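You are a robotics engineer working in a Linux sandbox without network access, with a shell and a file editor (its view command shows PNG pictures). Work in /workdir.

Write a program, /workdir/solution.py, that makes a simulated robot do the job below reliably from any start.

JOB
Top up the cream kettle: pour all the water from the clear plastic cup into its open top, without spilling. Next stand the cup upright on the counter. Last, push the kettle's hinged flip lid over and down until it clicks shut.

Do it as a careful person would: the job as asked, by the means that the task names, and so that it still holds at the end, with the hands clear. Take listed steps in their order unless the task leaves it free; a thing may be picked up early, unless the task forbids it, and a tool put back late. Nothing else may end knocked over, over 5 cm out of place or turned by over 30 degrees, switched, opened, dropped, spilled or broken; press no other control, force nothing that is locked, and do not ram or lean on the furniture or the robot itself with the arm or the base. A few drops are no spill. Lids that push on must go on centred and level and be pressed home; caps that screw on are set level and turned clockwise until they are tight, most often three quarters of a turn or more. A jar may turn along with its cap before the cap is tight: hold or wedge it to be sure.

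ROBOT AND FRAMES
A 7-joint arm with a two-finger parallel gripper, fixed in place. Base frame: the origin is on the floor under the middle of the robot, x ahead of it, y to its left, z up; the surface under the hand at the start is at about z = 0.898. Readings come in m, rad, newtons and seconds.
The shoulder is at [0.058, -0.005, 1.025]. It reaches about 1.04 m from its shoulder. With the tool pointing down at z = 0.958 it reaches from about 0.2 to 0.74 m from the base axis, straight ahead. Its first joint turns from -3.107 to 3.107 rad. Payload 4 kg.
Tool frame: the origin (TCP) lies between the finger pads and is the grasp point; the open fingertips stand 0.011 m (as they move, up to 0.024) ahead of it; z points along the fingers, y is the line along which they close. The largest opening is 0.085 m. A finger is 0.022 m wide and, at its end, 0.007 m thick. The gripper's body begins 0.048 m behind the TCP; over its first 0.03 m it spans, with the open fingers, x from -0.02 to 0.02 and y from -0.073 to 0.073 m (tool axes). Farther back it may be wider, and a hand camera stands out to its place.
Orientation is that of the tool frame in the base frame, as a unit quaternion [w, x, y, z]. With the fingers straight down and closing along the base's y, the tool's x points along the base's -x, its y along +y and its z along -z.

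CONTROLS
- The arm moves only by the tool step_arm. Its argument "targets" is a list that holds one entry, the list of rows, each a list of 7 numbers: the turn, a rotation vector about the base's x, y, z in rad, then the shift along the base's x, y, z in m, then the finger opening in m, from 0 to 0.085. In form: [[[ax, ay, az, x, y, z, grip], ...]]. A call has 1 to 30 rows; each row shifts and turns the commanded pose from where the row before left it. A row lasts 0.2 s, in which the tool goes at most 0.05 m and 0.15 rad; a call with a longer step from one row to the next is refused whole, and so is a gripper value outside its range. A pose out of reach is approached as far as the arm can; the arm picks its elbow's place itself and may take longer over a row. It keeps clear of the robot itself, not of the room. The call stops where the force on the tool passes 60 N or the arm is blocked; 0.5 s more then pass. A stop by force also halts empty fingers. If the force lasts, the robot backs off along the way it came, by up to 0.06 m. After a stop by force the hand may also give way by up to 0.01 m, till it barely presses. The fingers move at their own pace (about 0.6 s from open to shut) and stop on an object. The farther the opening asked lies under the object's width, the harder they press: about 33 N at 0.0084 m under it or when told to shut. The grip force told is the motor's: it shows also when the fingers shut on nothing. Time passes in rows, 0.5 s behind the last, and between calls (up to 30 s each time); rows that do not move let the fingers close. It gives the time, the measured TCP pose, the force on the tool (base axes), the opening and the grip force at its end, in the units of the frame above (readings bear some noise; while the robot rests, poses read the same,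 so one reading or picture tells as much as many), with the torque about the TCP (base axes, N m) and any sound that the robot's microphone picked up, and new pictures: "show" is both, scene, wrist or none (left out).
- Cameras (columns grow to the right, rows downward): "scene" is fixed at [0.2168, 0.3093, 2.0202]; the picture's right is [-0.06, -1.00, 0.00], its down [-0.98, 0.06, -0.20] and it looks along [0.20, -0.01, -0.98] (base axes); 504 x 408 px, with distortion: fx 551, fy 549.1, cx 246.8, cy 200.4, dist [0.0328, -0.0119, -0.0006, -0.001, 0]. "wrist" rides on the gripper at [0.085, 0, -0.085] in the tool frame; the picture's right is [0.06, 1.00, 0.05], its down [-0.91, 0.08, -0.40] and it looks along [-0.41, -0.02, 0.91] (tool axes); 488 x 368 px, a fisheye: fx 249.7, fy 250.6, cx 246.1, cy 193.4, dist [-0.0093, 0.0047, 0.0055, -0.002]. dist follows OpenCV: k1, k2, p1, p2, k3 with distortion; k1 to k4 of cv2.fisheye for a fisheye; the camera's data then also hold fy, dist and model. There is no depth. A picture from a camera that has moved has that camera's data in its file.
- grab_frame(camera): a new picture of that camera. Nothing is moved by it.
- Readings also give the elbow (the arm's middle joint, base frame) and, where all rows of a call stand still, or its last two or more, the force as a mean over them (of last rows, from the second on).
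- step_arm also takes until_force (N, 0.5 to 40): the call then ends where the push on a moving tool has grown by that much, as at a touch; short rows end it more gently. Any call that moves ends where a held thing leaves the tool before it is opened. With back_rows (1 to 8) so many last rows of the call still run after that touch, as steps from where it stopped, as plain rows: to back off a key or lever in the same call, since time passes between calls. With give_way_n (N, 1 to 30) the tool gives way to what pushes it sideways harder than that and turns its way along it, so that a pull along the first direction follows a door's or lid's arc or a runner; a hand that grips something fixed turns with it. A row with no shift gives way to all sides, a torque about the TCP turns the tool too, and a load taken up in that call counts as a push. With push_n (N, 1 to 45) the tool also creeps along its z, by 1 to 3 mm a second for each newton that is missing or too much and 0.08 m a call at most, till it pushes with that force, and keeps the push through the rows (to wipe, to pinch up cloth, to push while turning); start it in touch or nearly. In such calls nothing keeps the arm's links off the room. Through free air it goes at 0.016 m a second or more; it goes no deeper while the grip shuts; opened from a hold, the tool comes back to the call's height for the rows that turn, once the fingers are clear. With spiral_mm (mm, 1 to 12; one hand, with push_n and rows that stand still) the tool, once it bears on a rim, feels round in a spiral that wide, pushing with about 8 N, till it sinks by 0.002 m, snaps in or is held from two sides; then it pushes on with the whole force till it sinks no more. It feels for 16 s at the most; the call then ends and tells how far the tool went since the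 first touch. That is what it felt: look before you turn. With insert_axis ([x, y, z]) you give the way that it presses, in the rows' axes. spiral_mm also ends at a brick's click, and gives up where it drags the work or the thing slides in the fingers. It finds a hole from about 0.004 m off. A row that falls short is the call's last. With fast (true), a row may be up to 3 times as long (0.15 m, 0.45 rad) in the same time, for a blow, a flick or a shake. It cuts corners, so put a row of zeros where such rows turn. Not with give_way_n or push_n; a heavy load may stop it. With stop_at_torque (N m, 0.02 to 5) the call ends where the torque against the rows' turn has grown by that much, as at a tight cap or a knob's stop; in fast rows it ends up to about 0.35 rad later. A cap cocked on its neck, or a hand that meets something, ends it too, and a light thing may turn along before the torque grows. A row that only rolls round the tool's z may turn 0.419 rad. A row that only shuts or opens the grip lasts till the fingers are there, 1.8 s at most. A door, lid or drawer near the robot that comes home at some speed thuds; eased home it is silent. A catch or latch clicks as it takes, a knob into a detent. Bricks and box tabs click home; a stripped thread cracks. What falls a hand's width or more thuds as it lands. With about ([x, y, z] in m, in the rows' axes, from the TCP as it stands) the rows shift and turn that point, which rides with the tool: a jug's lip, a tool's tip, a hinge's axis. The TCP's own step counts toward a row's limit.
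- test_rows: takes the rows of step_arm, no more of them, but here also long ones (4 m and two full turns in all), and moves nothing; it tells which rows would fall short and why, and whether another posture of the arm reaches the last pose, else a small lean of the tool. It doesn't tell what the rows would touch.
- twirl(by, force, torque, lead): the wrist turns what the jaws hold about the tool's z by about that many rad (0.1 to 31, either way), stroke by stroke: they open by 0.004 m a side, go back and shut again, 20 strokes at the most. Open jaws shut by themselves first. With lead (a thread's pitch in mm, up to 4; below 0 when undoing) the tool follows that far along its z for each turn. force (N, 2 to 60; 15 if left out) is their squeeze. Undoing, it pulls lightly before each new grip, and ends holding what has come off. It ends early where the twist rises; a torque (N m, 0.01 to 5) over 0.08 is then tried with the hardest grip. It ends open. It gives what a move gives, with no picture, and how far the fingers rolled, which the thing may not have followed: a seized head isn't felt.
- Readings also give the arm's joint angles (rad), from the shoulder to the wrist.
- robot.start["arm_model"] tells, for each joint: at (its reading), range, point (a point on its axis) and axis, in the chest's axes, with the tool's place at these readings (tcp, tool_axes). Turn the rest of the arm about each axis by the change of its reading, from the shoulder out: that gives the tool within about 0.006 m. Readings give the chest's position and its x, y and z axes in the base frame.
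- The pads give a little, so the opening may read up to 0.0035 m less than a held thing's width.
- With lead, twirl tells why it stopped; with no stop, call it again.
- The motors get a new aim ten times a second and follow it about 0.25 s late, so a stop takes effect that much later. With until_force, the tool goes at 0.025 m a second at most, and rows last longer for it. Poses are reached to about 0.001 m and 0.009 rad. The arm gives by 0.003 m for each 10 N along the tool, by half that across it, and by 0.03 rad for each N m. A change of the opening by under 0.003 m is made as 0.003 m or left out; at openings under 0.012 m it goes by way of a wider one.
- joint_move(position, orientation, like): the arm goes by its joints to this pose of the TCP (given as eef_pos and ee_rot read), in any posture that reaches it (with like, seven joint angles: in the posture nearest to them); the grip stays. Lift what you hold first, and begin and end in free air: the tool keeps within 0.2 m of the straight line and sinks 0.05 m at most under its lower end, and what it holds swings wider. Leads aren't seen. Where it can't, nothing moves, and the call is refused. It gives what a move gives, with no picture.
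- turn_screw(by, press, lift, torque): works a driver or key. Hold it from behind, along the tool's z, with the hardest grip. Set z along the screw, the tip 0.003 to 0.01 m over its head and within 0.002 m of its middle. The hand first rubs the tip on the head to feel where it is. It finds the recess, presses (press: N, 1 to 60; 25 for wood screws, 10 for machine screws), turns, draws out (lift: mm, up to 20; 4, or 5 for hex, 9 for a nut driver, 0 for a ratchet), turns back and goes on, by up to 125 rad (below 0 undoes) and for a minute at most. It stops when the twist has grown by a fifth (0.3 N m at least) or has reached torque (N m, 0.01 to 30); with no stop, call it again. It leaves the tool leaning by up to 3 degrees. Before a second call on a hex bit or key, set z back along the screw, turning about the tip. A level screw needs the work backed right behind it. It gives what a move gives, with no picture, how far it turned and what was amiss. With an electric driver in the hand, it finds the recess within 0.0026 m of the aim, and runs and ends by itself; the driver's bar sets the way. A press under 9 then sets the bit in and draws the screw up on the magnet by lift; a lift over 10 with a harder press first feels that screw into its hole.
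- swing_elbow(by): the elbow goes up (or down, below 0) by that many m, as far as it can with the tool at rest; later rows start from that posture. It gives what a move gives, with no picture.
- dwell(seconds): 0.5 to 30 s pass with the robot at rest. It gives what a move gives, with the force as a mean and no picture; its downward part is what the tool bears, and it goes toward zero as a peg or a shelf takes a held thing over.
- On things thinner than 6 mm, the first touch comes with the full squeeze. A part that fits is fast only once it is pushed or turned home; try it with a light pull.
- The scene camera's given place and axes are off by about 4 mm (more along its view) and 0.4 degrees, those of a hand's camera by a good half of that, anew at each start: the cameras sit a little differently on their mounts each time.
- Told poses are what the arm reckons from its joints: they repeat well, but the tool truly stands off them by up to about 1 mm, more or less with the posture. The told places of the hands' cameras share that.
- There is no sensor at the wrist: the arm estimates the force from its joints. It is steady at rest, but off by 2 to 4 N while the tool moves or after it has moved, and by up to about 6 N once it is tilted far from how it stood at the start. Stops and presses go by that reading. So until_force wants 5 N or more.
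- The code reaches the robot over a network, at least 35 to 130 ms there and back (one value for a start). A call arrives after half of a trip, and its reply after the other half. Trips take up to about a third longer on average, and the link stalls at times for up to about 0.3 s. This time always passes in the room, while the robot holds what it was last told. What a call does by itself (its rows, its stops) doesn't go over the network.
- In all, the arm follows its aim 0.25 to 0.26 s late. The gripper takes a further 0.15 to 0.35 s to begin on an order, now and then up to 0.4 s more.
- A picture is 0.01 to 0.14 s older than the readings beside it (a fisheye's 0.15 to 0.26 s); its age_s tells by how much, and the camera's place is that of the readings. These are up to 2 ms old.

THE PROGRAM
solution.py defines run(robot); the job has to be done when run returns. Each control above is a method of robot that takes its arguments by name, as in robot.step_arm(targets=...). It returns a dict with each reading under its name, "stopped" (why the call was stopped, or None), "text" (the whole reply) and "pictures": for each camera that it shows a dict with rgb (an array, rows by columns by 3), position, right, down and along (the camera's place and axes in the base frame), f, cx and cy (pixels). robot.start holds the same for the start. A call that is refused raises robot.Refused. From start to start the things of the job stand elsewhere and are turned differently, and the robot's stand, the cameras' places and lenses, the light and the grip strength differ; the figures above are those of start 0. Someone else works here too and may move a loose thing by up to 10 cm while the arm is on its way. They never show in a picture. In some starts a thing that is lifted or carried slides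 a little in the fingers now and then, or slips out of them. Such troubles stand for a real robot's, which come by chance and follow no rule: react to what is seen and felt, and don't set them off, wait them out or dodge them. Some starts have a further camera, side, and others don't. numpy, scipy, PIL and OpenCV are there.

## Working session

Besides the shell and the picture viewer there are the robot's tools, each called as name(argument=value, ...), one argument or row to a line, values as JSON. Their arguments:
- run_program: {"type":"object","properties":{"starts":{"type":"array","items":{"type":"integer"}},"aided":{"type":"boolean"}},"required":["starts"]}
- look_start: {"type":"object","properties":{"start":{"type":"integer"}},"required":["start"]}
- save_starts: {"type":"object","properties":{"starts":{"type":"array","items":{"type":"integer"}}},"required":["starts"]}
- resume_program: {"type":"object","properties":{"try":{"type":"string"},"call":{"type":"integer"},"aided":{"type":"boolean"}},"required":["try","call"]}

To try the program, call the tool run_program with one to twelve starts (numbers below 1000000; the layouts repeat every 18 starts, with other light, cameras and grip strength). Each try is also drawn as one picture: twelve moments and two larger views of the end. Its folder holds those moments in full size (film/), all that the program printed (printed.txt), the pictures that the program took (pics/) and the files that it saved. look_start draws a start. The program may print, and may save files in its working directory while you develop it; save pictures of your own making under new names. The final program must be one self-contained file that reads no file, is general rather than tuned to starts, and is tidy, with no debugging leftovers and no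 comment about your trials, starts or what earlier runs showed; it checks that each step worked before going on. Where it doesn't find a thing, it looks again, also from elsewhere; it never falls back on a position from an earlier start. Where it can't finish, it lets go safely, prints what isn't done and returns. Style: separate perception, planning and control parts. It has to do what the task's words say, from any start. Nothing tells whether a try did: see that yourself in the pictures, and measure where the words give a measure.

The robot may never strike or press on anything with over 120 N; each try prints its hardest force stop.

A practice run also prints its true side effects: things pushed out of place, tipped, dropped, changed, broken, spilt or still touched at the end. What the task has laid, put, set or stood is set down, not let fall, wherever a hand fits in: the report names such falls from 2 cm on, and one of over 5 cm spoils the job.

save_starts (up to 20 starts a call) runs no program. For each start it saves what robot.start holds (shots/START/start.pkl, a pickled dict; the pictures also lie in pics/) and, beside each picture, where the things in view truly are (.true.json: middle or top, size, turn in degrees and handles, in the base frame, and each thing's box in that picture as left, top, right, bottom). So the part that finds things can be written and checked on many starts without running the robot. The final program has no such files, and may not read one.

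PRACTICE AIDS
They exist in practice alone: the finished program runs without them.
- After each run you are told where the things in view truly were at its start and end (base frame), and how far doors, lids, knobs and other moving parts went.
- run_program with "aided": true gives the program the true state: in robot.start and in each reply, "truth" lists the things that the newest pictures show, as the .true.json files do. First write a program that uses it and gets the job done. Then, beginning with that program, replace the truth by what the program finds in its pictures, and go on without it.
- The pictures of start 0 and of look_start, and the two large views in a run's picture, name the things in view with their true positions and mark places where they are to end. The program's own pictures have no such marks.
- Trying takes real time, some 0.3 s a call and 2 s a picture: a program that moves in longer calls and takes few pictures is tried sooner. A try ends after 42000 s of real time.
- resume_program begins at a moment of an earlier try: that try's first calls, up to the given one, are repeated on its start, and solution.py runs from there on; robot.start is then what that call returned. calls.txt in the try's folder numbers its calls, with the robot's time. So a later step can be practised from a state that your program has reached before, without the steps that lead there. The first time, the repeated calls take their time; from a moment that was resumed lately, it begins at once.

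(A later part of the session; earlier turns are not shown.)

```bash
cd /workdir && cat dev/spy.py && cat dev/build.sh && wc -l src/* && cat src/e_job.py
```

```text
import pickle,sys,traceback
class Spy:
    def __init__(s,r): s.r=r; s.start={k:v for k,v in r.start.items() if k!='truth'}; s.Refused=r.Refused; s.log=[('start',r.start)]; s.n=0; s.lines=[]; s.job=None; s.seen={}
    def __getattr__(s,n):
        def call(**k):
            f=sys._getframe(1); names=[]
            while f:
                if isinstance(f.f_locals.get('self'),Job): names.append(f.f_code.co_name)
                f=f.f_back
            names=[a for a in names if a not in('look_at','travel','check_hold','track_cup','has_slid')]; tag=names[0] if names else ''
            try: d=getattr(s.r,n)(**k)
            except s.Refused as e: s.note('REFUSED',tag,n,e); raise
            s.n+=1
            std=('stopped','text','time_s','eef_pos','ee_rot','wrist_force','torque','grip_width','gripper_force','joint angles','elbow','chest position','chest axes','truth','pictures',"joints allow a turn about the tool's z of")
            if n!='grab_frame': s.note(s.n,tag,n[:5],d.get('time_s'),d.get('eef_pos'),'f',d.get('wrist_force'),'g',d.get('grip_width'),d.get('gripper_force'),'q',np.round(d.get('joint angles',[]),2).tolist(),d['stopped'] or '',{a:b for a,b in d.items() if a not in std} or '')
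            if d.get('pictures'):
                j=s.job; a=j.arm
                if 'wrist' in d['pictures']: s.seen[tag]=s.seen.get(tag,-1)+1
                tag+=str(s.seen[tag])
                s.log.append((tag,dict(d,pose=a.pose,q=a.joints,width=a.width,hold=j.hold,cup=j.scene.cup,kettle=j.scene.kettle and (j.scene.kettle.rim,j.scene.kettle.yaw),mugs=j.scene.mugs,n=s.n,errors=list(j.cameras.errors))))
                if 'wrist' in d['pictures']: s.note(s.n,'  PIC',tag,'hold',None if j.hold is None else np.round(j.hold[:3,3]*1000,1).tolist(),'cup',None if j.scene.cup is None else np.round(j.scene.cup,4).tolist(),[(t['centre'],t['tilt']) for t in d.get('truth',[]) if t['name']=='mixing cup'])
            return {k:v for k,v in d.items() if k!='truth'}
        return call
    def note(s,*a): s.lines.append(' '.join(map(str,a)).replace(', ',','))
    def save(s): pickle.dump(s.log,open('log.pkl','wb')); open('trace.txt','w').write('\n'.join(s.lines)+'\n')
def run(robot):
    spy=Spy(robot)
    try:
        job=spy.job=Job(spy); job.work(); print('undone',job.left_undone())
    finally: spy.save()
cd /workdir; cat src/[a-e]_*.py > solution.py; [ "$1" = spy ] && cat dev/spy.py >> solution.py; python3 -m py_compile solution.py; python3 -m pyflakes solution.py 2>/dev/null; wc -l solution.py
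  128 src/a_geometry.py
  335 src/b_perception.py
  399 src/c_planning.py
  128 src/d_arm.py
  300 src/e_job.py
 1290 total


class Job:
    """The steps of the job, each with its check; a step that fails is backed out of and done anew."""

    def __init__(self, robot):
        self.refusal = robot.Refused
        self.arm, self.model = Arm(robot), ArmModel(robot.start)
        self.cameras = Cameras(robot, self.arm, self.model)
        self.scene = Scene(NOMINAL_COUNTER)
        self.planner = Planner(self.model, self.scene)
        self.hold = None                  # the held cup's pose in the tool frame
        self.doubted_place = None
        self.poured = self.cup_stands = self.lid_touched = self.lid_clicked = self.lid_shut = False

    def work(self):
        for _ in range(ATTEMPTS):
            if self.attempt(self.remaining_steps):
                return
        self.attempt(self.withdraw)
        if self.hold is not None and (self.arm.pose @ self.hold)[2, 3] < self.scene.cup[2] + 0.015:
            self.attempt(self.let_go)

    def attempt(self, step):
        try:
            step()
        except (Setback, self.refusal) as trouble:
            print(f"Setback: {trouble}")
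            return False
        return True

    def remaining_steps(self):
        self.withdraw()
        if not self.poured:
            self.survey()
            self.take_cup()
            self.pour()
            self.put_cup_down()
        if not self.cup_stands:
            self.check_cup_stands()
        self.shut_lid()

    def withdraw(self):
        """Takes the hand out into free air, empty."""
        if self.hold is not None:
            self.put_cup_down()
        self.arm.retrace()

    def left_undone(self):
        return [step for done, step in ((self.poured, "pouring the water into the kettle"),
                                        (self.cup_stands, "standing the emptied cup on the counter"),
                                        (self.lid_shut, "clicking the lid shut")) if not done]

    # ---- Looking ----

    def travel(self, joints, hand=OPEN_HAND):
        for stride in (0.9, 0.5, 0.3):
            with suppress(self.refusal):
                for posture in self.planner.joint_route(self.arm.joints, joints, hand, stride):
                    self.arm.take_posture(self.model.forward(posture[None])[0][0], posture)
                return
        raise Setback("the arm finds no way to its next posture")

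    def look_at(self, target, distance, slope, azimuth=None):
        self.travel(self.planner.view(target, self.cameras.mount, distance, slope, azimuth))
        return self.cameras.all()

    def outlooks(self, views):
        """The views at hand, then new ones from over various parts of the counter."""
        yield views
        for angle in np.array([15, -25, 55, -60]) * DEG:
            try:
                views = self.look_at(0.48 * heading(angle) + self.scene.counter * UP, 0.52, 75 * DEG)
            except Setback:
                continue
            yield views

    def survey(self):
        arm = self.arm
        arm.grip(JAWS_OPEN)
        views = self.cameras.all()
        if self.scene.kettle is None:
            arm.move([shifted(arm.pose, UP * max(self.scene.counter + 0.28 - arm.pose[2, 3], 0))])
        self.locate_cup(self.locate_kettle(views) + views)

    def inspect_kettle(self):
        """Measures the kettle from close above; gives the views, or None if it isn't there."""
        scene = self.scene
        views = self.look_at(scene.kettle.rim, 0.27, 75 * DEG, scene.kettle.yaw + 90 * DEG)
        kettle = measure_kettle(views, scene.counter, scene.kettle.rim)
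        if kettle is None:
            return None
        scene.kettle, scene.counter = kettle, kettle.rim[2] - KETTLE_HEIGHT
        return views

    def locate_kettle(self, first_views):
        for views in self.outlooks(first_views):
            for pose, _ in kettle_guesses(views, self.scene.counter)[:1]:
                self.scene.kettle = Kettle.at(pose)
                with suppress(Setback):
                    close = self.inspect_kettle()
                    if close:
                        return close
        raise Setback("no open kettle is to be seen")

    def locate_cup(self, first_views):
        scene = self.scene
        height = scene.counter + CUP_HEIGHT
        for views in self.outlooks(first_views):
            for guess in cup_guesses(views, scene):
                scene.cup = guess
                with suppress(Setback):
                    close = self.look_at(guess, 0.3, 90 * DEG)
                    cup = measure_cup(close[0], [rim for rim, _ in beaker_guesses(close, cup_likeness, height, 3, guess)])
                    if cup is not None:
                        scene.cup = cup
                        scene.mugs = find_mugs(close + views, scene)
                        return
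        raise Setback("no upright clear cup is to be seen")

    # ---- The cup ----

    def track_cup(self):
        cup = measure_cup(self.cameras.hand(), [self.scene.cup])
        if cup is None:
            raise Setback("the cup isn't where it was")
        self.scene.cup = cup
        return cup

    def take_cup(self):
        """Comes down before the cup and goes in round it, aiming anew at each stop; grips and lifts it."""
        arm = self.arm
        azimuth, dip, joints = self.planner.grasp(arm.joints)
        self.travel(joints)
        for height in (HOVER / 2, 0):
            grasp = grasp_pose(self.track_cup(), azimuth, dip)
            arm.advance([shifted(backed_off(grasp, STANDOFF), height * UP)], until_force=10)
        for start, end in ((STANDOFF, STANDOFF / 2), (STANDOFF / 2, 0)):
            grasp = grasp_pose(self.track_cup(), azimuth, dip)
            arm.advance([backed_off(grasp, start), backed_off(grasp, end)], speed=0.04)
        if np.linalg.norm(pose_step(arm.pose, grasp_pose(self.track_cup(), azimuth, dip))[1]) > 0.006:
            raise Setback("the cup isn't in the middle between the fingers")
        arm.trail = []
        self.hold = np.linalg.inv(arm.pose) @ make_pose(rotation(azimuth * UP), self.scene.cup)
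        arm.grip(CUP_GRIP)
        arm.follow([shifted(arm.pose, 0.015 * UP)], speed=0.04)
        self.check_hold()

    def grips_cup(self):
        """Firms up a slack grip in small steps; tells whether the fingers bear on the cup."""
        arm = self.arm
        while arm.width > 2 * CUP_FOOT and arm.opening > 2 * CUP_FOOT - 0.002:
            if arm.squeeze > CUP_SQUEEZE and arm.width - arm.opening > 0.0035:
                break
            arm.grip(arm.opening - 0.0031)
        return arm.width > 2 * CUP_FOOT

    def check_hold(self):
        """Measures how the cup sits in the fingers; gives the view."""
        if not self.grips_cup():
            raise Setback("the cup isn't between the fingers")
        for _ in range(2):
            view = self.cameras.hand()
            cup = measure_held_cup(view, self.arm.pose @ self.hold)
            if cup is not None:
                self.hold = np.linalg.inv(self.arm.pose) @ cup
                return view
        raise Setback("the cup can't be made out between the fingers")

    def has_slid(self, planned, limit):
        self.check_hold()
        rim = ring(CUP_RIM, 0, 8)
        return np.linalg.norm(from_frame(self.hold, rim) - from_frame(planned, rim), axis=1).max() > limit

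    def check_kettle(self):
        """Checks the kettle's place from afar, unless a close look has already overruled such a doubt."""
        rim = self.scene.kettle.rim
        overruled = self.doubted_place is not None and level_length(rim - self.doubted_place) < 0.01
        if not overruled and kettle_has_moved(self.cameras.fixed(), self.scene):
            self.doubted_place = rim
            raise Setback("the kettle doesn't seem to be where it was")

    def plan_delivery(self):
        for climb, approach, tipping in self.planner.deliveries(self.hold, self.arm.pose, self.arm.joints):
            if self.arm.can_follow(climb + approach + tipping):
                return climb, approach, tipping
        raise Setback("there is no clear way to pour")

    def bring_to_kettle(self):
        """Carries the cup over the opening and begins to tip it; gives the rest of the tipping."""
        arm = self.arm
        dry = np.count_nonzero(POUR_TILTS < 35 * DEG)
        arm.follow([lifted(arm.pose, self.scene.kettle)])
        self.check_hold()
        for repeat in range(5):
            planned = self.hold
            climb, approach, tipping = self.plan_delivery()
            arm.advance(climb)
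            if not repeat:
                self.check_kettle()
            if self.has_slid(planned, 0.005):
                continue
            arm.advance(approach)
            upright = len(arm.trail)
            arm.advance(tipping[1:dry], spin=0.3)
            if not self.has_slid(planned, 0.006):
                return tipping[dry:], upright
            arm.retrace(upright)
        raise Setback("the cup keeps sliding in the fingers")

    def pour(self):
        tipping, upright = self.bring_to_kettle()
        self.arm.advance(tipping, spin=0.3)
        self.arm.rest(3)
        self.arm.retrace(upright)
        self.arm.rest(2)
        view = self.check_hold()
        if shows_water(view, self.arm.pose @ self.hold):
            raise Setback("water is left in the cup")
        self.poured = True

    def put_cup_down(self):
        """Stands the cup where it was taken from, lets go and backs off."""
        arm = self.arm
        arm.retrace()
        azimuth = bearing(arm.pose[:3, 2])
        for height in (0.05, 0.012):
            with suppress(Setback):
                self.check_hold()
            if self.grips_cup():
                standing = self.planner.set_down(self.hold, azimuth)
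                arm.follow([shifted(standing, height * UP)], speed=0.08)
        if self.grips_cup():
            self.touch_down(standing)
        self.let_go()

    def touch_down(self, standing):
        """Lowers the cup till the counter bears it. A touch that comes early has to repeat."""
        arm = self.arm
        for _ in range(5):
            before = arm.pose[2, 3]
            if not arm.move([shifted(standing, -0.014 * UP)], speed=0.008, until_force=5):
                break
            if arm.pose[2, 3] < standing[2, 3] + 0.002 or arm.pose[2, 3] > before - 0.0005:
                return
        raise Setback("the cup doesn't meet the counter")

    def let_go(self):
        arm = self.arm
        arm.grip(JAWS_OPEN)
        self.hold = None
        away = backed_off(arm.pose, STANDOFF)
        arm.trail = [shifted(away, HOVER * UP), away]
        arm.follow([away], speed=0.05)
        arm.retrace()

    def check_cup_stands(self):
        if measure_cup(self.cameras.hand(), [self.scene.cup]) is None:
            self.locate_cup(self.cameras.all())
        self.cup_stands = True

    # ---- The lid ----

    def shut_lid(self):
        """Pushes the lid over with the shut fingertips, presses it home and looks at it."""
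        arm = self.arm
        if not self.lid_touched and not self.inspect_kettle():
            self.locate_kettle(self.cameras.all())
        path, joints = self.planner.lid_push(arm.joints)
        arm.grip(0.0)
        self.travel(joints, SHUT_HAND)
        self.lid_touched, arm.sounds = True, ""
        arm.advance(path, speed=0.04)
        self.press_lid()
        arm.trail = [shifted(arm.pose, 0.13 * UP)]
        arm.retrace()
        kettle = self.scene.kettle
        if not lid_is_down(self.look_at(kettle.rim, 0.27, 48 * DEG, kettle.yaw + 90 * DEG)[0], kettle):
            self.lid_touched = self.lid_clicked = False
            raise Setback("the lid isn't down")
        if not self.lid_clicked:
            raise Setback("the lid is down, but no click was heard")
        self.lid_shut = True

    def press_lid(self):
        """Presses in small steps till the latch has clicked and the lid bears on its seat."""
        arm = self.arm
        free = arm.force[2]
        for _ in range(22):
            stop = arm.nudge(-0.003 * UP)
            self.lid_clicked |= "click" in arm.sounds
            if stop or arm.force[2] - free > (10 if self.lid_clicked else LATCH_FORCE):
                return


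def run(robot):
    job = Job(robot)
    job.work()
    undone = job.left_undone()
    print("Not done: " + "; ".join(undone) if undone else "Done: water poured, cup stood on the counter, lid shut.")
```

```bash
cd /workdir && cat src/a_geometry.py src/d_arm.py
```

```text
"""Pour the clear cup's water into the kettle, stand the cup on the counter, shut the kettle's lid.

Perception fits the outlines of the things to the pictures. Planning searches hand poses and arm
postures with a model of the robot. Control carries the plans out and checks every step.
Lengths are in m, angles in rad, forces in N; a pose is a 4 x 4 matrix in the base frame.
"""
import itertools
from contextlib import suppress
from dataclasses import dataclass, field
from functools import partial

import cv2
import numpy as np
from scipy.spatial.transform import Rotation

# ======================================================================================
# Shapes and geometry
# ======================================================================================

UP = np.array([0.0, 0.0, 1.0])
DEG = np.pi / 180

CUP_RIM, CUP_FOOT, CUP_HEIGHT = 0.0407, 0.0345, 0.100     # radii and height
MUG_RIM, MUG_REACH, MUG_HEIGHT = 0.037, 0.078, 0.095      # MUG_REACH takes in the handle
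KETTLE_RIM, KETTLE_SPOUT, KETTLE_HEIGHT = 0.0575, 0.080, 0.212
LID_HINGE = np.array([0.0585, 0.0, 0.003])                # from the rim's middle, x to the handle
LID_RADIUS, LID_OPEN = 0.059, 82 * DEG
JAWS_OPEN = 0.085


def unit(v):
    return v / np.maximum(np.linalg.norm(v, axis=-1, keepdims=True), 1e-12)


def heading(angle):
    """Level unit vector(s) at this angle from the x axis."""
    return np.stack([np.cos(angle), np.sin(angle), np.zeros_like(angle)], -1)


def bearing(v):
    return np.arctan2(v[..., 1], v[..., 0])


def level_length(v):
    return np.hypot(v[..., 0], v[..., 1])


def full_circle(count):
    return np.arange(count) * 2 * np.pi / count


def rotation(vector):
    return Rotation.from_rotvec(vector).as_matrix()


def make_pose(axes, position):
    pose = np.eye(4)
    pose[:3, :3], pose[:3, 3] = axes, position
    return pose


def shifted(pose, by):
    pose = pose.copy()
    pose[..., :3, 3] += by
    return pose


def from_frame(pose, points):
    """Points given in the frame(s) of pose, in the frame that pose is given in."""
    origin = pose[..., None, :3, 3] if np.ndim(points) > 1 else pose[..., :3, 3]
    return points @ np.swapaxes(pose[..., :3, :3], -1, -2) + origin


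def into_frame(pose, points):
    return (points - pose[:3, 3]) @ pose[:3, :3]


def pose_step(start, end):
    """The turn (a rotation vector) and the shift that lead from one pose to another."""
    turn = end[..., :3, :3] @ np.swapaxes(start[..., :3, :3], -1, -2)
    return Rotation.from_matrix(turn).as_rotvec(), end[..., :3, 3] - start[..., :3, 3]


def between(start, end, count):
    """Evenly spaced poses after start, up to and with end."""
    turn, shift = pose_step(start, end)
    parts = np.arange(1, count + 1)[:, None] / count
    poses = shifted(np.tile(start, (count, 1, 1)), parts * shift)
    poses[:, :3, :3] = rotation(parts * turn) @ start[:3, :3]
    return list(poses)


def tool_axes(azimuth, dip):
    """The fingers point to azimuth, by dip under the level; they close level, the camera on top."""
    z = heading(azimuth) * np.cos(dip) - UP * np.sin(dip)
    x = heading(azimuth) * np.sin(dip) + UP * np.cos(dip)
    return np.column_stack([x, np.cross(z, x), z])


@dataclass
class Kettle:
    rim: np.ndarray          # the middle of its open top
    yaw: float               # the bearing of its handle and hinge

    @classmethod
    def at(cls, pose):
        return cls(pose[:3, 3], bearing(pose[:3, 0]))

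    def frame(self):
        return make_pose(rotation(self.yaw * UP), self.rim)

    def lid_frame(self, angle):
        """At the hinge; the lid lies along -x, and z leaves its outer face."""
        return self.frame() @ make_pose(rotation([0.0, angle, 0.0]), LID_HINGE)


@dataclass
class Scene:
    """What is known of the workplace. The cup and the mugs are given by the middles of their rims."""
    counter: float
    kettle: Kettle = None
    cup: np.ndarray = None
    mugs: list = field(default_factory=list)


class Setback(Exception):
    """A step did not work out."""



# ======================================================================================
# Control
# ======================================================================================

NOMINAL_COUNTER = 0.898      # the search begins at this height; the true one is measured
CUP_GRIP = 0.075             # the opening first asked for to hold the cup
CUP_SQUEEZE = 22
LATCH_FORCE = 45
ATTEMPTS = 6


class Arm:
    """Moves the robot through poses, keeps its latest readings and a trail to go back along."""

    def __init__(self, robot):
        self.robot = robot
        self.opening = JAWS_OPEN
        self.trail = []
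        self.sounds = ""
        self.read(robot.start)

    def read(self, reply):
        w, x, y, z = reply["ee_rot"]
        self.reply = reply
        self.pose = make_pose(Rotation.from_quat([x, y, z, w]).as_matrix(), reply["eef_pos"])
        self.joints = np.array(reply["joint angles"])
        self.force = np.array(reply["wrist_force"])
        self.width, self.squeeze = reply["grip_width"], reply["gripper_force"]
        self.sounds += str(reply.get("heard", ""))

    def rows(self, path, speed, spin):
        """Rows that lead through the path at these speeds (m/s and rad/s) at most."""
        rows = []
        for start, end in zip([self.pose, *path], path):
            turn, shift = pose_step(start, end)
            count = int(max(np.linalg.norm(shift) / speed, np.linalg.norm(turn) / spin) / 0.2) + 1
            rows += [[*(turn / count).tolist(), *(shift / count).tolist(), self.opening]] * count
        return rows

    def send(self, rows, **options):
        """Runs the rows; gives the reason if they were stopped."""
        for first in range(0, len(rows), 30):
            self.read(self.robot.step_arm(targets=[rows[first:first + 30]], **options))
            if self.reply["stopped"] or "out of reach" in self.reply["text"]:
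                return self.reply["stopped"] or "a pose was out of reach"
        return None

    def nudge(self, shift):
        """Shifts the commanded pose, so that the push on a thing in the way builds up."""
        return self.send([[0.0, 0.0, 0.0, *shift.tolist(), self.opening]])

    def move(self, path, speed=0.12, spin=0.5, **options):
        return self.send(self.rows(path, speed, spin), **options)

    def follow(self, path, **how):
        stop = self.move(path, **how)
        if stop:
            raise Setback(f"the arm stopped: {stop}")

    def progress(self, path):
        """The index of the path's pose that the tool is nearest to."""
        turn, shift = pose_step(self.pose, np.array(path))
        return int(np.argmin(np.linalg.norm(shift, axis=1) + 0.1 * np.linalg.norm(turn, axis=1)))

    def advance(self, path, **how):
        """Follows the path and adds the poses left behind to the trail."""
        way = [self.pose, *path]
        try:
            self.follow(path, **how)
        finally:
            self.trail += way[:max(self.progress(way), 1)]

    def retrace(self, mark=0):
        """Goes back to where the trail was mark poses long."""
        way = [*self.trail[mark:], self.pose]
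        try:
            self.follow(way[-2::-1])
        finally:
            del self.trail[mark + self.progress(way):]

    def can_follow(self, path):
        reply = self.robot.test_rows(targets=[self.rows(path, np.inf, np.inf)])
        return "row" not in str(reply.get("would fall short", ""))

    def grip(self, opening):
        self.opening = opening
        self.read(self.robot.step_arm(targets=[[[0.0] * 6 + [opening]] * 2]))

    def take_posture(self, pose, joints):
        x, y, z, w = Rotation.from_matrix(pose[:3, :3]).as_quat().tolist()
        self.read(self.robot.joint_move(position=pose[:3, 3].tolist(), orientation=[w, x, y, z], like=joints.tolist()))
        if self.reply["stopped"]:
            raise Setback(f"the arm stopped: {self.reply['stopped']}")

    def rest(self, seconds):
        self.read(self.robot.dwell(seconds=seconds))


class Cameras:
    """Takes pictures as views. The hand's camera is calibrated on the open fingers."""

    def __init__(self, robot, arm, model):
        self.robot, self.arm, self.model = robot, arm, model
        self.mount = np.linalg.inv(arm.pose) @ View(robot.start["pictures"]["wrist"]).pose
        self.errors = []

    def picture(self, name):
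        return self.robot.grab_frame(camera=name)["pictures"][name]

    def hand(self, balls=()):
        picture = self.picture("wrist")
        if self.arm.width > JAWS_OPEN - 0.001 and len(self.errors) < 7:
            error = camera_error(View(picture), self.arm.pose)
            self.errors += [] if error is None else [error]
        error = np.median(self.errors, 0) if self.errors else np.zeros(3)
        return View(picture, balls, self.arm.pose[:3, :3] @ error)

    def robot_balls(self):
        return self.model.balls(self.arm.joints, self.arm.pose, OPEN_HAND if self.arm.opening else SHUT_HAND)

    def fixed(self):
        return [View(self.picture(name), self.robot_balls()) for name in self.robot.start["pictures"] if name != "wrist"]

    def all(self):
        """Views from every camera, the hand's first, with the robot masked out."""
        return [self.hand(self.robot_balls()), *self.fixed()]
```

```bash
cd /workdir && cat src/b_perception.py
```

```text
# ======================================================================================
# Perception
# ======================================================================================

class View:
    """A picture with its camera. Pixels that show the robot (given as balls) count as unseen."""

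    def __init__(self, picture, balls=(), correction=0.0):
        self.picture = picture
        axes = np.column_stack([picture["right"], picture["down"], picture["along"]])
        self.position = np.asarray(picture["position"]) + correction
        self.pose = make_pose(axes, self.position)
        rgb = cv2.GaussianBlur(np.asarray(picture["rgb"], np.float32), (0, 0), 1.0)
        tones = np.log(rgb / max(float(np.median(rgb)), 1.0) + 0.25)
        light, blue = tones.mean(2), tones[..., 2] - tones[..., 0]
        light[self.unseen(balls)] = np.nan
        (light_v, light_u), (blue_v, blue_u) = np.gradient(light), np.gradient(blue)
        self.tones = np.dstack([light, blue + 0 * light])
        self.slopes = np.dstack([light_u, blue_u, light_v, blue_v])
        self.bends = np.dstack([cv2.Sobel(light, -1, du, dv) / 4 for du, dv in ((2, 0), (1, 1), (0, 2))])

    def unseen(self, balls):
        picture = self.picture
        rows, columns = np.indices(np.shape(picture["rgb"])[:2])
        mask = np.zeros(rows.shape, np.uint8)
        if picture.get("model") == "fisheye":
            mask[np.hypot(columns - picture["cx"], rows - picture["cy"]) > picture["f"]] = 1
        for *centre, radius in balls:
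            ray = centre - self.position
            side = unit(np.cross(ray, self.pose[:3, 0]))
            edge = centre + radius * heading(full_circle(16))[:, :2] @ [side, np.cross(unit(ray), side)]
            pixels = self.project(edge)
            pixels = pixels[np.isfinite(pixels[:, 0])]
            if len(pixels) > 2 and np.linalg.norm(ray) > 1.5 * radius:
                cv2.fillPoly(mask, [np.round(pixels).astype(np.int32)], 1)
        return mask > 0

    def project(self, points):
        picture = self.picture
        x, y, z = np.moveaxis(into_frame(self.pose, points).astype(np.float32), -1, 0)
        k = [float(value) for value in picture.get("dist", [0] * 5)]
        if picture.get("model") == "fisheye":
            radius = np.hypot(x, y) + 1e-9
            angle = np.arctan2(radius, z)
            square = np.where(angle < 1.4, angle ** 2, np.nan)
            scale = angle / radius * (1 + square * (k[0] + square * (k[1] + square * (k[2] + square * k[3]))))
            u, v = x * scale, y * scale
        else:
            z = np.where(z > 0.8 * np.hypot(x, y), z, np.nan)
            x, y = x / z, y / z
            square = x * x + y * y
            scale = 1 + square * (k[0] + square * (k[1] + square * k[4])) + 2 * (k[2] * y + k[3] * x)
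            u, v = x * scale + k[3] * square, y * scale + k[2] * square
        return np.stack([picture["f"] * u + picture["cx"], picture.get("fy", picture["f"]) * v + picture["cy"]], -1)

    @staticmethod
    def sample(image, pixels):
        """The image's channels at the pixels; NaN where nothing is seen."""
        count = pixels.size // 2
        table = np.resize(np.nan_to_num(pixels, nan=-9.0).astype(np.float32), (count // 1024 + 1, 1024, 2))
        values = cv2.remap(image, table, None, cv2.INTER_LINEAR, borderValue=(np.nan,) * 4)
        return values.reshape(-1, image.shape[2])[:count].T.reshape(-1, *pixels.shape[:-1])

    def tone(self, points):
        """Lightness and blueness, both logarithmic, where the points appear."""
        return self.sample(self.tones, self.project(points))

    def darkness(self, points):
        return np.clip((-0.05 - self.tone(points)[0]) / 0.3, 0, 1)

    def trace(self, curve):
        pixels = self.project(curve)
        along = unit(np.gradient(pixels, axis=-2))
        return pixels, -along[..., 1], along[..., 0]

    def line(self, curve):
        """How much of a thin bright line there is at each point of a curve."""
        pixels, u, v = self.trace(curve)
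        uu, uv, vv = self.sample(self.bends, pixels)
        return -(uu * u * u + 2 * uv * u * v + vv * v * v)

    def edge(self, curve):
        """How steeply lightness and blueness rise inward across a curve that is seen anticlockwise."""
        pixels, u, v = self.trace(curve)
        slopes = self.sample(self.slopes, pixels)
        return -(slopes[:2] * u + slopes[2:] * v)


def saturate(values, scale):
    return values / (np.abs(values) + scale)


def seen_mean(values):
    """The mean over the last axis of what is seen; it fades to 0 where little is."""
    return np.nansum(values, -1) / np.maximum(np.isfinite(values).sum(-1), 0.6 * values.shape[-1])


def pooled(values):
    """One score from those of several views; a view that doesn't show the place gives NaN."""
    values = np.array(values)
    return np.nansum(values, 0) / (np.isfinite(values).sum(0) + 0.3)


def where_seen(view, poses, score):
    return np.where(np.isfinite(view.tone(poses[:, :3, 3])[0]), score, np.nan)


def varied(pose, changes):
    """Copies of a pose, each shifted and turned in its own frame by a row of six numbers."""
    steps = np.tile(np.eye(4), (len(changes), 1, 1))
    steps[:, :3, 3], steps[:, :3, :3] = changes[:, :3], rotation(changes[:, 3:])
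    return pose @ steps


def best_fit(match, pose, spread, tries=3000):
    """The pose, within about spread (six numbers) of the given one, that matches best; and its score."""
    random = np.random.default_rng(0)
    spread = np.array(spread, float)
    changes = np.vstack([np.zeros(6), random.uniform(-1, 1, (tries, 6)) * spread])
    for size in np.geomspace(0.2, 0.01, 9):
        leaders = changes[np.argsort(-np.nan_to_num(match(varied(pose, changes))))[:20]]
        parents, one, other = leaders[random.integers(20, size=(3, 400))]
        children = parents + 0.5 * (one - other) * random.random((400, 1)) + random.normal(size=(400, 6)) * size * spread
        changes = np.vstack([leaders, np.clip(children, -1.3 * spread, 1.3 * spread)])
    poses = varied(pose, changes)
    scores = np.nan_to_num(match(poses))
    return poses[np.argmax(scores)], scores.max()


def best_places(match, height, step, count, near=None):
    """The best distinct upright poses at a height, all over the robot's reach or near a place."""
    centre, reach = (np.zeros(3), 0.95) if near is None else (near, 0.16)
    offsets = np.arange(-reach, reach, step)
    places = np.array([(centre[0] + x, centre[1] + y, height) for x in offsets for y in offsets])
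    places = places[(level_length(places - centre) < reach) & (level_length(places) > 0.24) & (places[:, 0] > -0.1)]
    poses = shifted(np.tile(np.eye(4), (len(places), 1, 1)), places)
    scores = np.concatenate([match(part) for part in np.array_split(poses, len(poses) // 4000 + 1)])
    found = []
    for _ in range(count):
        found.append(poses[np.argmax(scores)])
        scores[level_length(places - found[-1][:3, 3]) < 0.06] = -np.inf
    return found


def ring(radius, height, count):
    return heading(full_circle(count)) * radius + height * UP


def facing(view, poses):
    """The poses turned about their z so that x points to the camera, and the camera's place in them."""
    camera = np.einsum("ni,nij->nj", view.position - poses[:, :3, 3], poses[:, :3, :3])
    return varied(poses, bearing(camera)[:, None] * np.eye(6)[5]), level_length(camera), camera[:, 2]


def flanks(view, poses, top, foot, depth):
    """The outline of a beaker under its rim: left side, foot and right side, anticlockwise."""
    poses, away, above = facing(view, poses)
    ratio = (top + (top - foot) * above / depth) / np.maximum(away, 1e-6)
    limit = np.arccos(np.where(ratio < 0.9, ratio, np.nan))[:, None]
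    down = np.linspace(0.15, 0.9, 8)
    parts = np.r_[down, np.ones(8), down[::-1]]
    angles = limit * np.r_[-np.ones(8), np.linspace(-0.9, 0.9, 8), np.ones(8)]
    return from_frame(poses, heading(angles) * (top + (foot - top) * parts[:, None]) - UP * depth * parts[:, None])


def cup_outline_match(view, poses):
    """How well the cup's thin bright rim and its sides lie on lines and edges of the picture."""
    rim = seen_mean(saturate(view.line(from_frame(poses, ring(CUP_RIM, 0, 64))), 0.015))
    light, blue = view.edge(flanks(view, poses, CUP_RIM + 0.0003, CUP_FOOT, CUP_HEIGHT))
    sides = saturate(np.maximum(light + blue, 0), 0.04)
    weight = np.isfinite(sides).mean(-1) / 3
    return (1 - weight) * rim + weight * seen_mean(sides)


def cup_likeness(view, poses):
    """How much a place looks like the cup: a pale, slightly blue beaker with nothing dark in it."""
    turned = facing(view, poses)[0]
    far_rim = from_frame(turned, heading(np.linspace(60, 300, 14) * DEG) * CUP_RIM)
    edges = [view.edge(curve)[1] for curve in (far_rim, flanks(view, poses, CUP_RIM, CUP_FOOT, CUP_HEIGHT))]
    inside = from_frame(turned, np.vstack([ring(0.024, height, 5) for height in (0, -0.04, -0.07)]))
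    light, blue = view.tone(inside)
    uneven = seen_mean(np.abs(light - seen_mean(light)[:, None]) + np.abs(blue - seen_mean(blue)[:, None]))
    around = view.tone(from_frame(turned, ring(0.075, -0.03, 10)))[1]
    tint = np.clip(seen_mean(blue) - seen_mean(around), -0.3, 0.3)
    return where_seen(view, poses, seen_mean(saturate(np.hstack(edges), 0.03)) + tint - 1.5 * uneven)


def mug_likeness(view, poses):
    """How much a place looks like a mug: a bright rim, and sharp edges down its sides."""
    rim = seen_mean(saturate(view.line(from_frame(poses, ring(MUG_RIM, 0, 24))), 0.05))
    light, blue = view.edge(flanks(view, poses, MUG_RIM + 0.002, MUG_RIM + 0.001, MUG_HEIGHT))
    sides = saturate(np.hypot(light, blue), 0.08)
    weight = np.isfinite(sides).mean(-1) / 3
    return where_seen(view, poses, (1 - weight) * rim + weight * seen_mean(sides))


def kettle_likeness(view, poses):
    """How much a place looks like the kettle: a dark top over a light body on a dark round base."""
    turned = facing(view, poses)[0]
    front, half = heading(np.linspace(-60, 60, 5) * DEG), heading(np.linspace(-95, 95, 9) * DEG)
    top, body, base, counter = (seen_mean(view.darkness(from_frame(turned, points))) for points in (
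        np.vstack([ring(0.044, 0, 10), ring(0.02, 0, 4)]),
        np.vstack([front * (0.06 + 0.1 * depth) - UP * depth for depth in (0.04, 0.09, 0.14)]),
        half * 0.086 + UP * (0.013 - KETTLE_HEIGHT), half * 0.112 - UP * KETTLE_HEIGHT))
    return where_seen(view, poses, np.sqrt((0.15 + 0.85 * top) * (1 - body) * base * (1 - counter)))


def kettle_rim():
    """The middle line of the kettle's rim, with its spout, but for the part that the lid hides."""
    angles = np.linspace(45, 315, 70) * DEG
    spout = (KETTLE_SPOUT - KETTLE_RIM) * np.exp(-(np.abs(angles - np.pi) / (17 * DEG)) ** 1.6)
    return heading(angles) * (KETTLE_RIM + spout[:, None])


def lid_face(angle):
    """Points on the lid, in the kettle's frame."""
    points = np.vstack([ring(0.046, 0, 12), ring(0.025, 0, 5)]) + [-LID_RADIUS, 0, 0.002]
    return points @ rotation([0.0, angle, 0.0]).T + LID_HINGE


def kettle_rim_match(view, poses):
    return seen_mean(saturate(view.line(from_frame(poses, kettle_rim())), 0.1)
                     + saturate(-view.edge(from_frame(poses, 0.955 * kettle_rim()))[0], 0.15)) / 2


def kettle_turn_match(view, poses):
    """As kettle_likeness, and with the black handle, the open lid and the spout in their places."""
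    handle = np.array([(0.085, 0, -0.014), (0.1, 0, -0.014), (0.115, 0, -0.02), (0.123, 0, -0.04),
                       (0.126, 0, -0.07), (0.128, 0, -0.1), (0.125, 0, -0.135), (0.105, 0, -0.15)])
    dark = sum(seen_mean(view.darkness(from_frame(poses, points))) for points in (handle, lid_face(LID_OPEN)))
    return (2 * kettle_likeness(view, poses) + dark + kettle_rim_match(view, poses)) / 5


def in_all(views, match):
    return lambda poses: pooled([match(view, poses) for view in views])


def kettle_guesses(views, counter, near=None):
    """Where the open kettle may be, to a centimetre or two, as (pose, score), best first."""
    places = best_places(in_all(views, kettle_likeness), counter + KETTLE_HEIGHT, 0.009, 4, near)
    fits = [best_fit(in_all(views, kettle_turn_match), place, [0.02, 0.02, 0.012, 0, 0, np.pi]) for place in places]
    return sorted((fit for fit in fits if fit[1] > 0.4), key=lambda fit: -fit[1])


def measure_kettle(views, counter, near):
    """The open kettle, measured in the first view, a close one from above; or None."""
    fits = [best_fit(in_all(views[:1], kettle_rim_match), pose, [0.025, 0.025, 0.025, 0, 0, 0.2])
            for pose, _ in kettle_guesses(views, counter, near)]
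    pose, score = max(fits, key=lambda fit: fit[1], default=(None, 0))
    return Kettle.at(pose) if score > 0.34 else None


def kettle_has_moved(views, scene):
    """Whether the views that show the kettle's place all miss it there, and show it somewhere near."""
    kettle = scene.kettle
    views = [view for view in views if np.isfinite(view.tone(kettle.rim + ring(0.03, 0, 6))).all()]
    if not views or any(best_fit(partial(kettle_turn_match, view), kettle.frame(),
                                 [0.012, 0.012, 0.015, 0, 0, 0.12])[1] > 0.55 for view in views):
        return False
    return any(score > 0.47 and level_length(pose[:3, 3] - kettle.rim) > 0.025
               for pose, score in kettle_guesses(views, scene.counter, kettle.rim)[:1])


def lid_is_down(view, kettle):
    """Seen from the side and above, the kettle's top is black and nothing black stands over it."""
    lying, standing = (seen_mean(view.darkness(from_frame(kettle.frame(), points))) for points in (
        lid_face(0.0), lid_face(LID_OPEN)[lid_face(LID_OPEN)[:, 2] > LID_RADIUS]))
    return lying > 0.8 and standing < 0.6


def beaker_guesses(views, likeness, height, count, near=None):
    """The likeliest rims of cups or mugs, as (middle, score), best first."""
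    match = in_all(views, likeness)
    fits = [best_fit(match, place, [0.01, 0.01, 0.012, 0, 0, 0], 300)
            for place in best_places(match, height, 0.005, count, near)]
    return sorted(((np.append(pose[:2, 3], height), score) for pose, score in fits), key=lambda fit: -fit[1])


def cup_guesses(views, scene):
    """Where the cup may stand, best first."""
    return [rim for rim, score in beaker_guesses(views, cup_likeness, scene.counter + CUP_HEIGHT, 4)
            if score > 0.25 and level_length(rim - scene.kettle.rim) > 0.11][:3]


def find_mugs(views, scene):
    return [rim for rim, score in beaker_guesses(views, mug_likeness, scene.counter + MUG_HEIGHT, 6)
            if score > 0.36 and level_length(rim - scene.kettle.rim) > 0.12 and level_length(rim - scene.cup) > 0.06]


def measure_cup(view, guesses):
    """The middle of the standing cup's rim, measured in a close view near one of the guesses; or None."""
    found, best = None, 0.72
    for guess in guesses:
        pose, outline = best_fit(partial(cup_outline_match, view), make_pose(np.eye(3), guess),
                                 [0.013, 0.013, 0.007, 0, 0, 0])
        likeness = cup_likeness(view, pose[None])[0]
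        if outline > 0.5 and likeness > 0.1 and outline + likeness / 2 > best:
            found, best = pose[:3, 3], outline + likeness / 2
    return found


def measure_held_cup(view, expected):
    """The pose of the cup, which may have slid or swung between the fingers; or None."""
    fits = [best_fit(partial(cup_outline_match, view), expected, spread, tries) for spread, tries in (
        ([0.003, 0.002, 0.005, 0.02, 0.04, 0], 1000), ([0.014, 0.003, 0.025, 0.03, 0.25, 0], 8000))]
    pose, score = fits[int(fits[1][1] > fits[0][1] + 0.02)]
    return pose if score > 0.3 else None


def shows_water(view, cup):
    """Whether the dark edge of a water surface runs round the far wall of the upright cup."""
    depths = np.arange(0.015, 0.088, 0.0004)[:, None, None]
    radii = CUP_RIM - 0.002 + (CUP_FOOT - CUP_RIM) * depths / CUP_HEIGHT
    arcs = from_frame(facing(view, cup[None])[0], heading(np.linspace(125, 235, 30) * DEG) * radii - UP * depths)
    return seen_mean(saturate(-view.line(arcs), 0.015)).max() > 0.45


def pad_edges():
    """Points along edges of the open finger pads, in the tool frame; the lighter side is on their left."""
    edges = np.array([[(11, 43.3, 8), (11, 43.3, -24)], [(11, 49, -22), (11, 49, 0)], [(11, 44, -26.2), (11, 48, -26.2)],
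                      [(-9, 42.5, 10.8), (9, 42.5, 10.8)], [(-10.7, 42.5, -16), (-10.7, 42.5, 8)]]) / 1000
    edges = np.vstack([edges, edges[:, ::-1] * [1, -1, 1]])
    return np.linspace(edges[:, 0], edges[:, 1], 8, axis=1)


def pad_match(view, poses):
    rise = view.edge(from_frame(poses[:, None], pad_edges()))[0]
    return seen_mean(saturate(rise.reshape(len(poses), -1), 0.3))


def camera_error(view, tool):
    """How far, in tool axes, the hand's camera is from its told place, going by the open fingers; or None."""
    pose, score = best_fit(partial(pad_match, view), tool, [0.007, 0.007, 0.009, 0, 0, 0])
    return -into_frame(tool, pose[:3, 3]) if score > 0.38 else None
```

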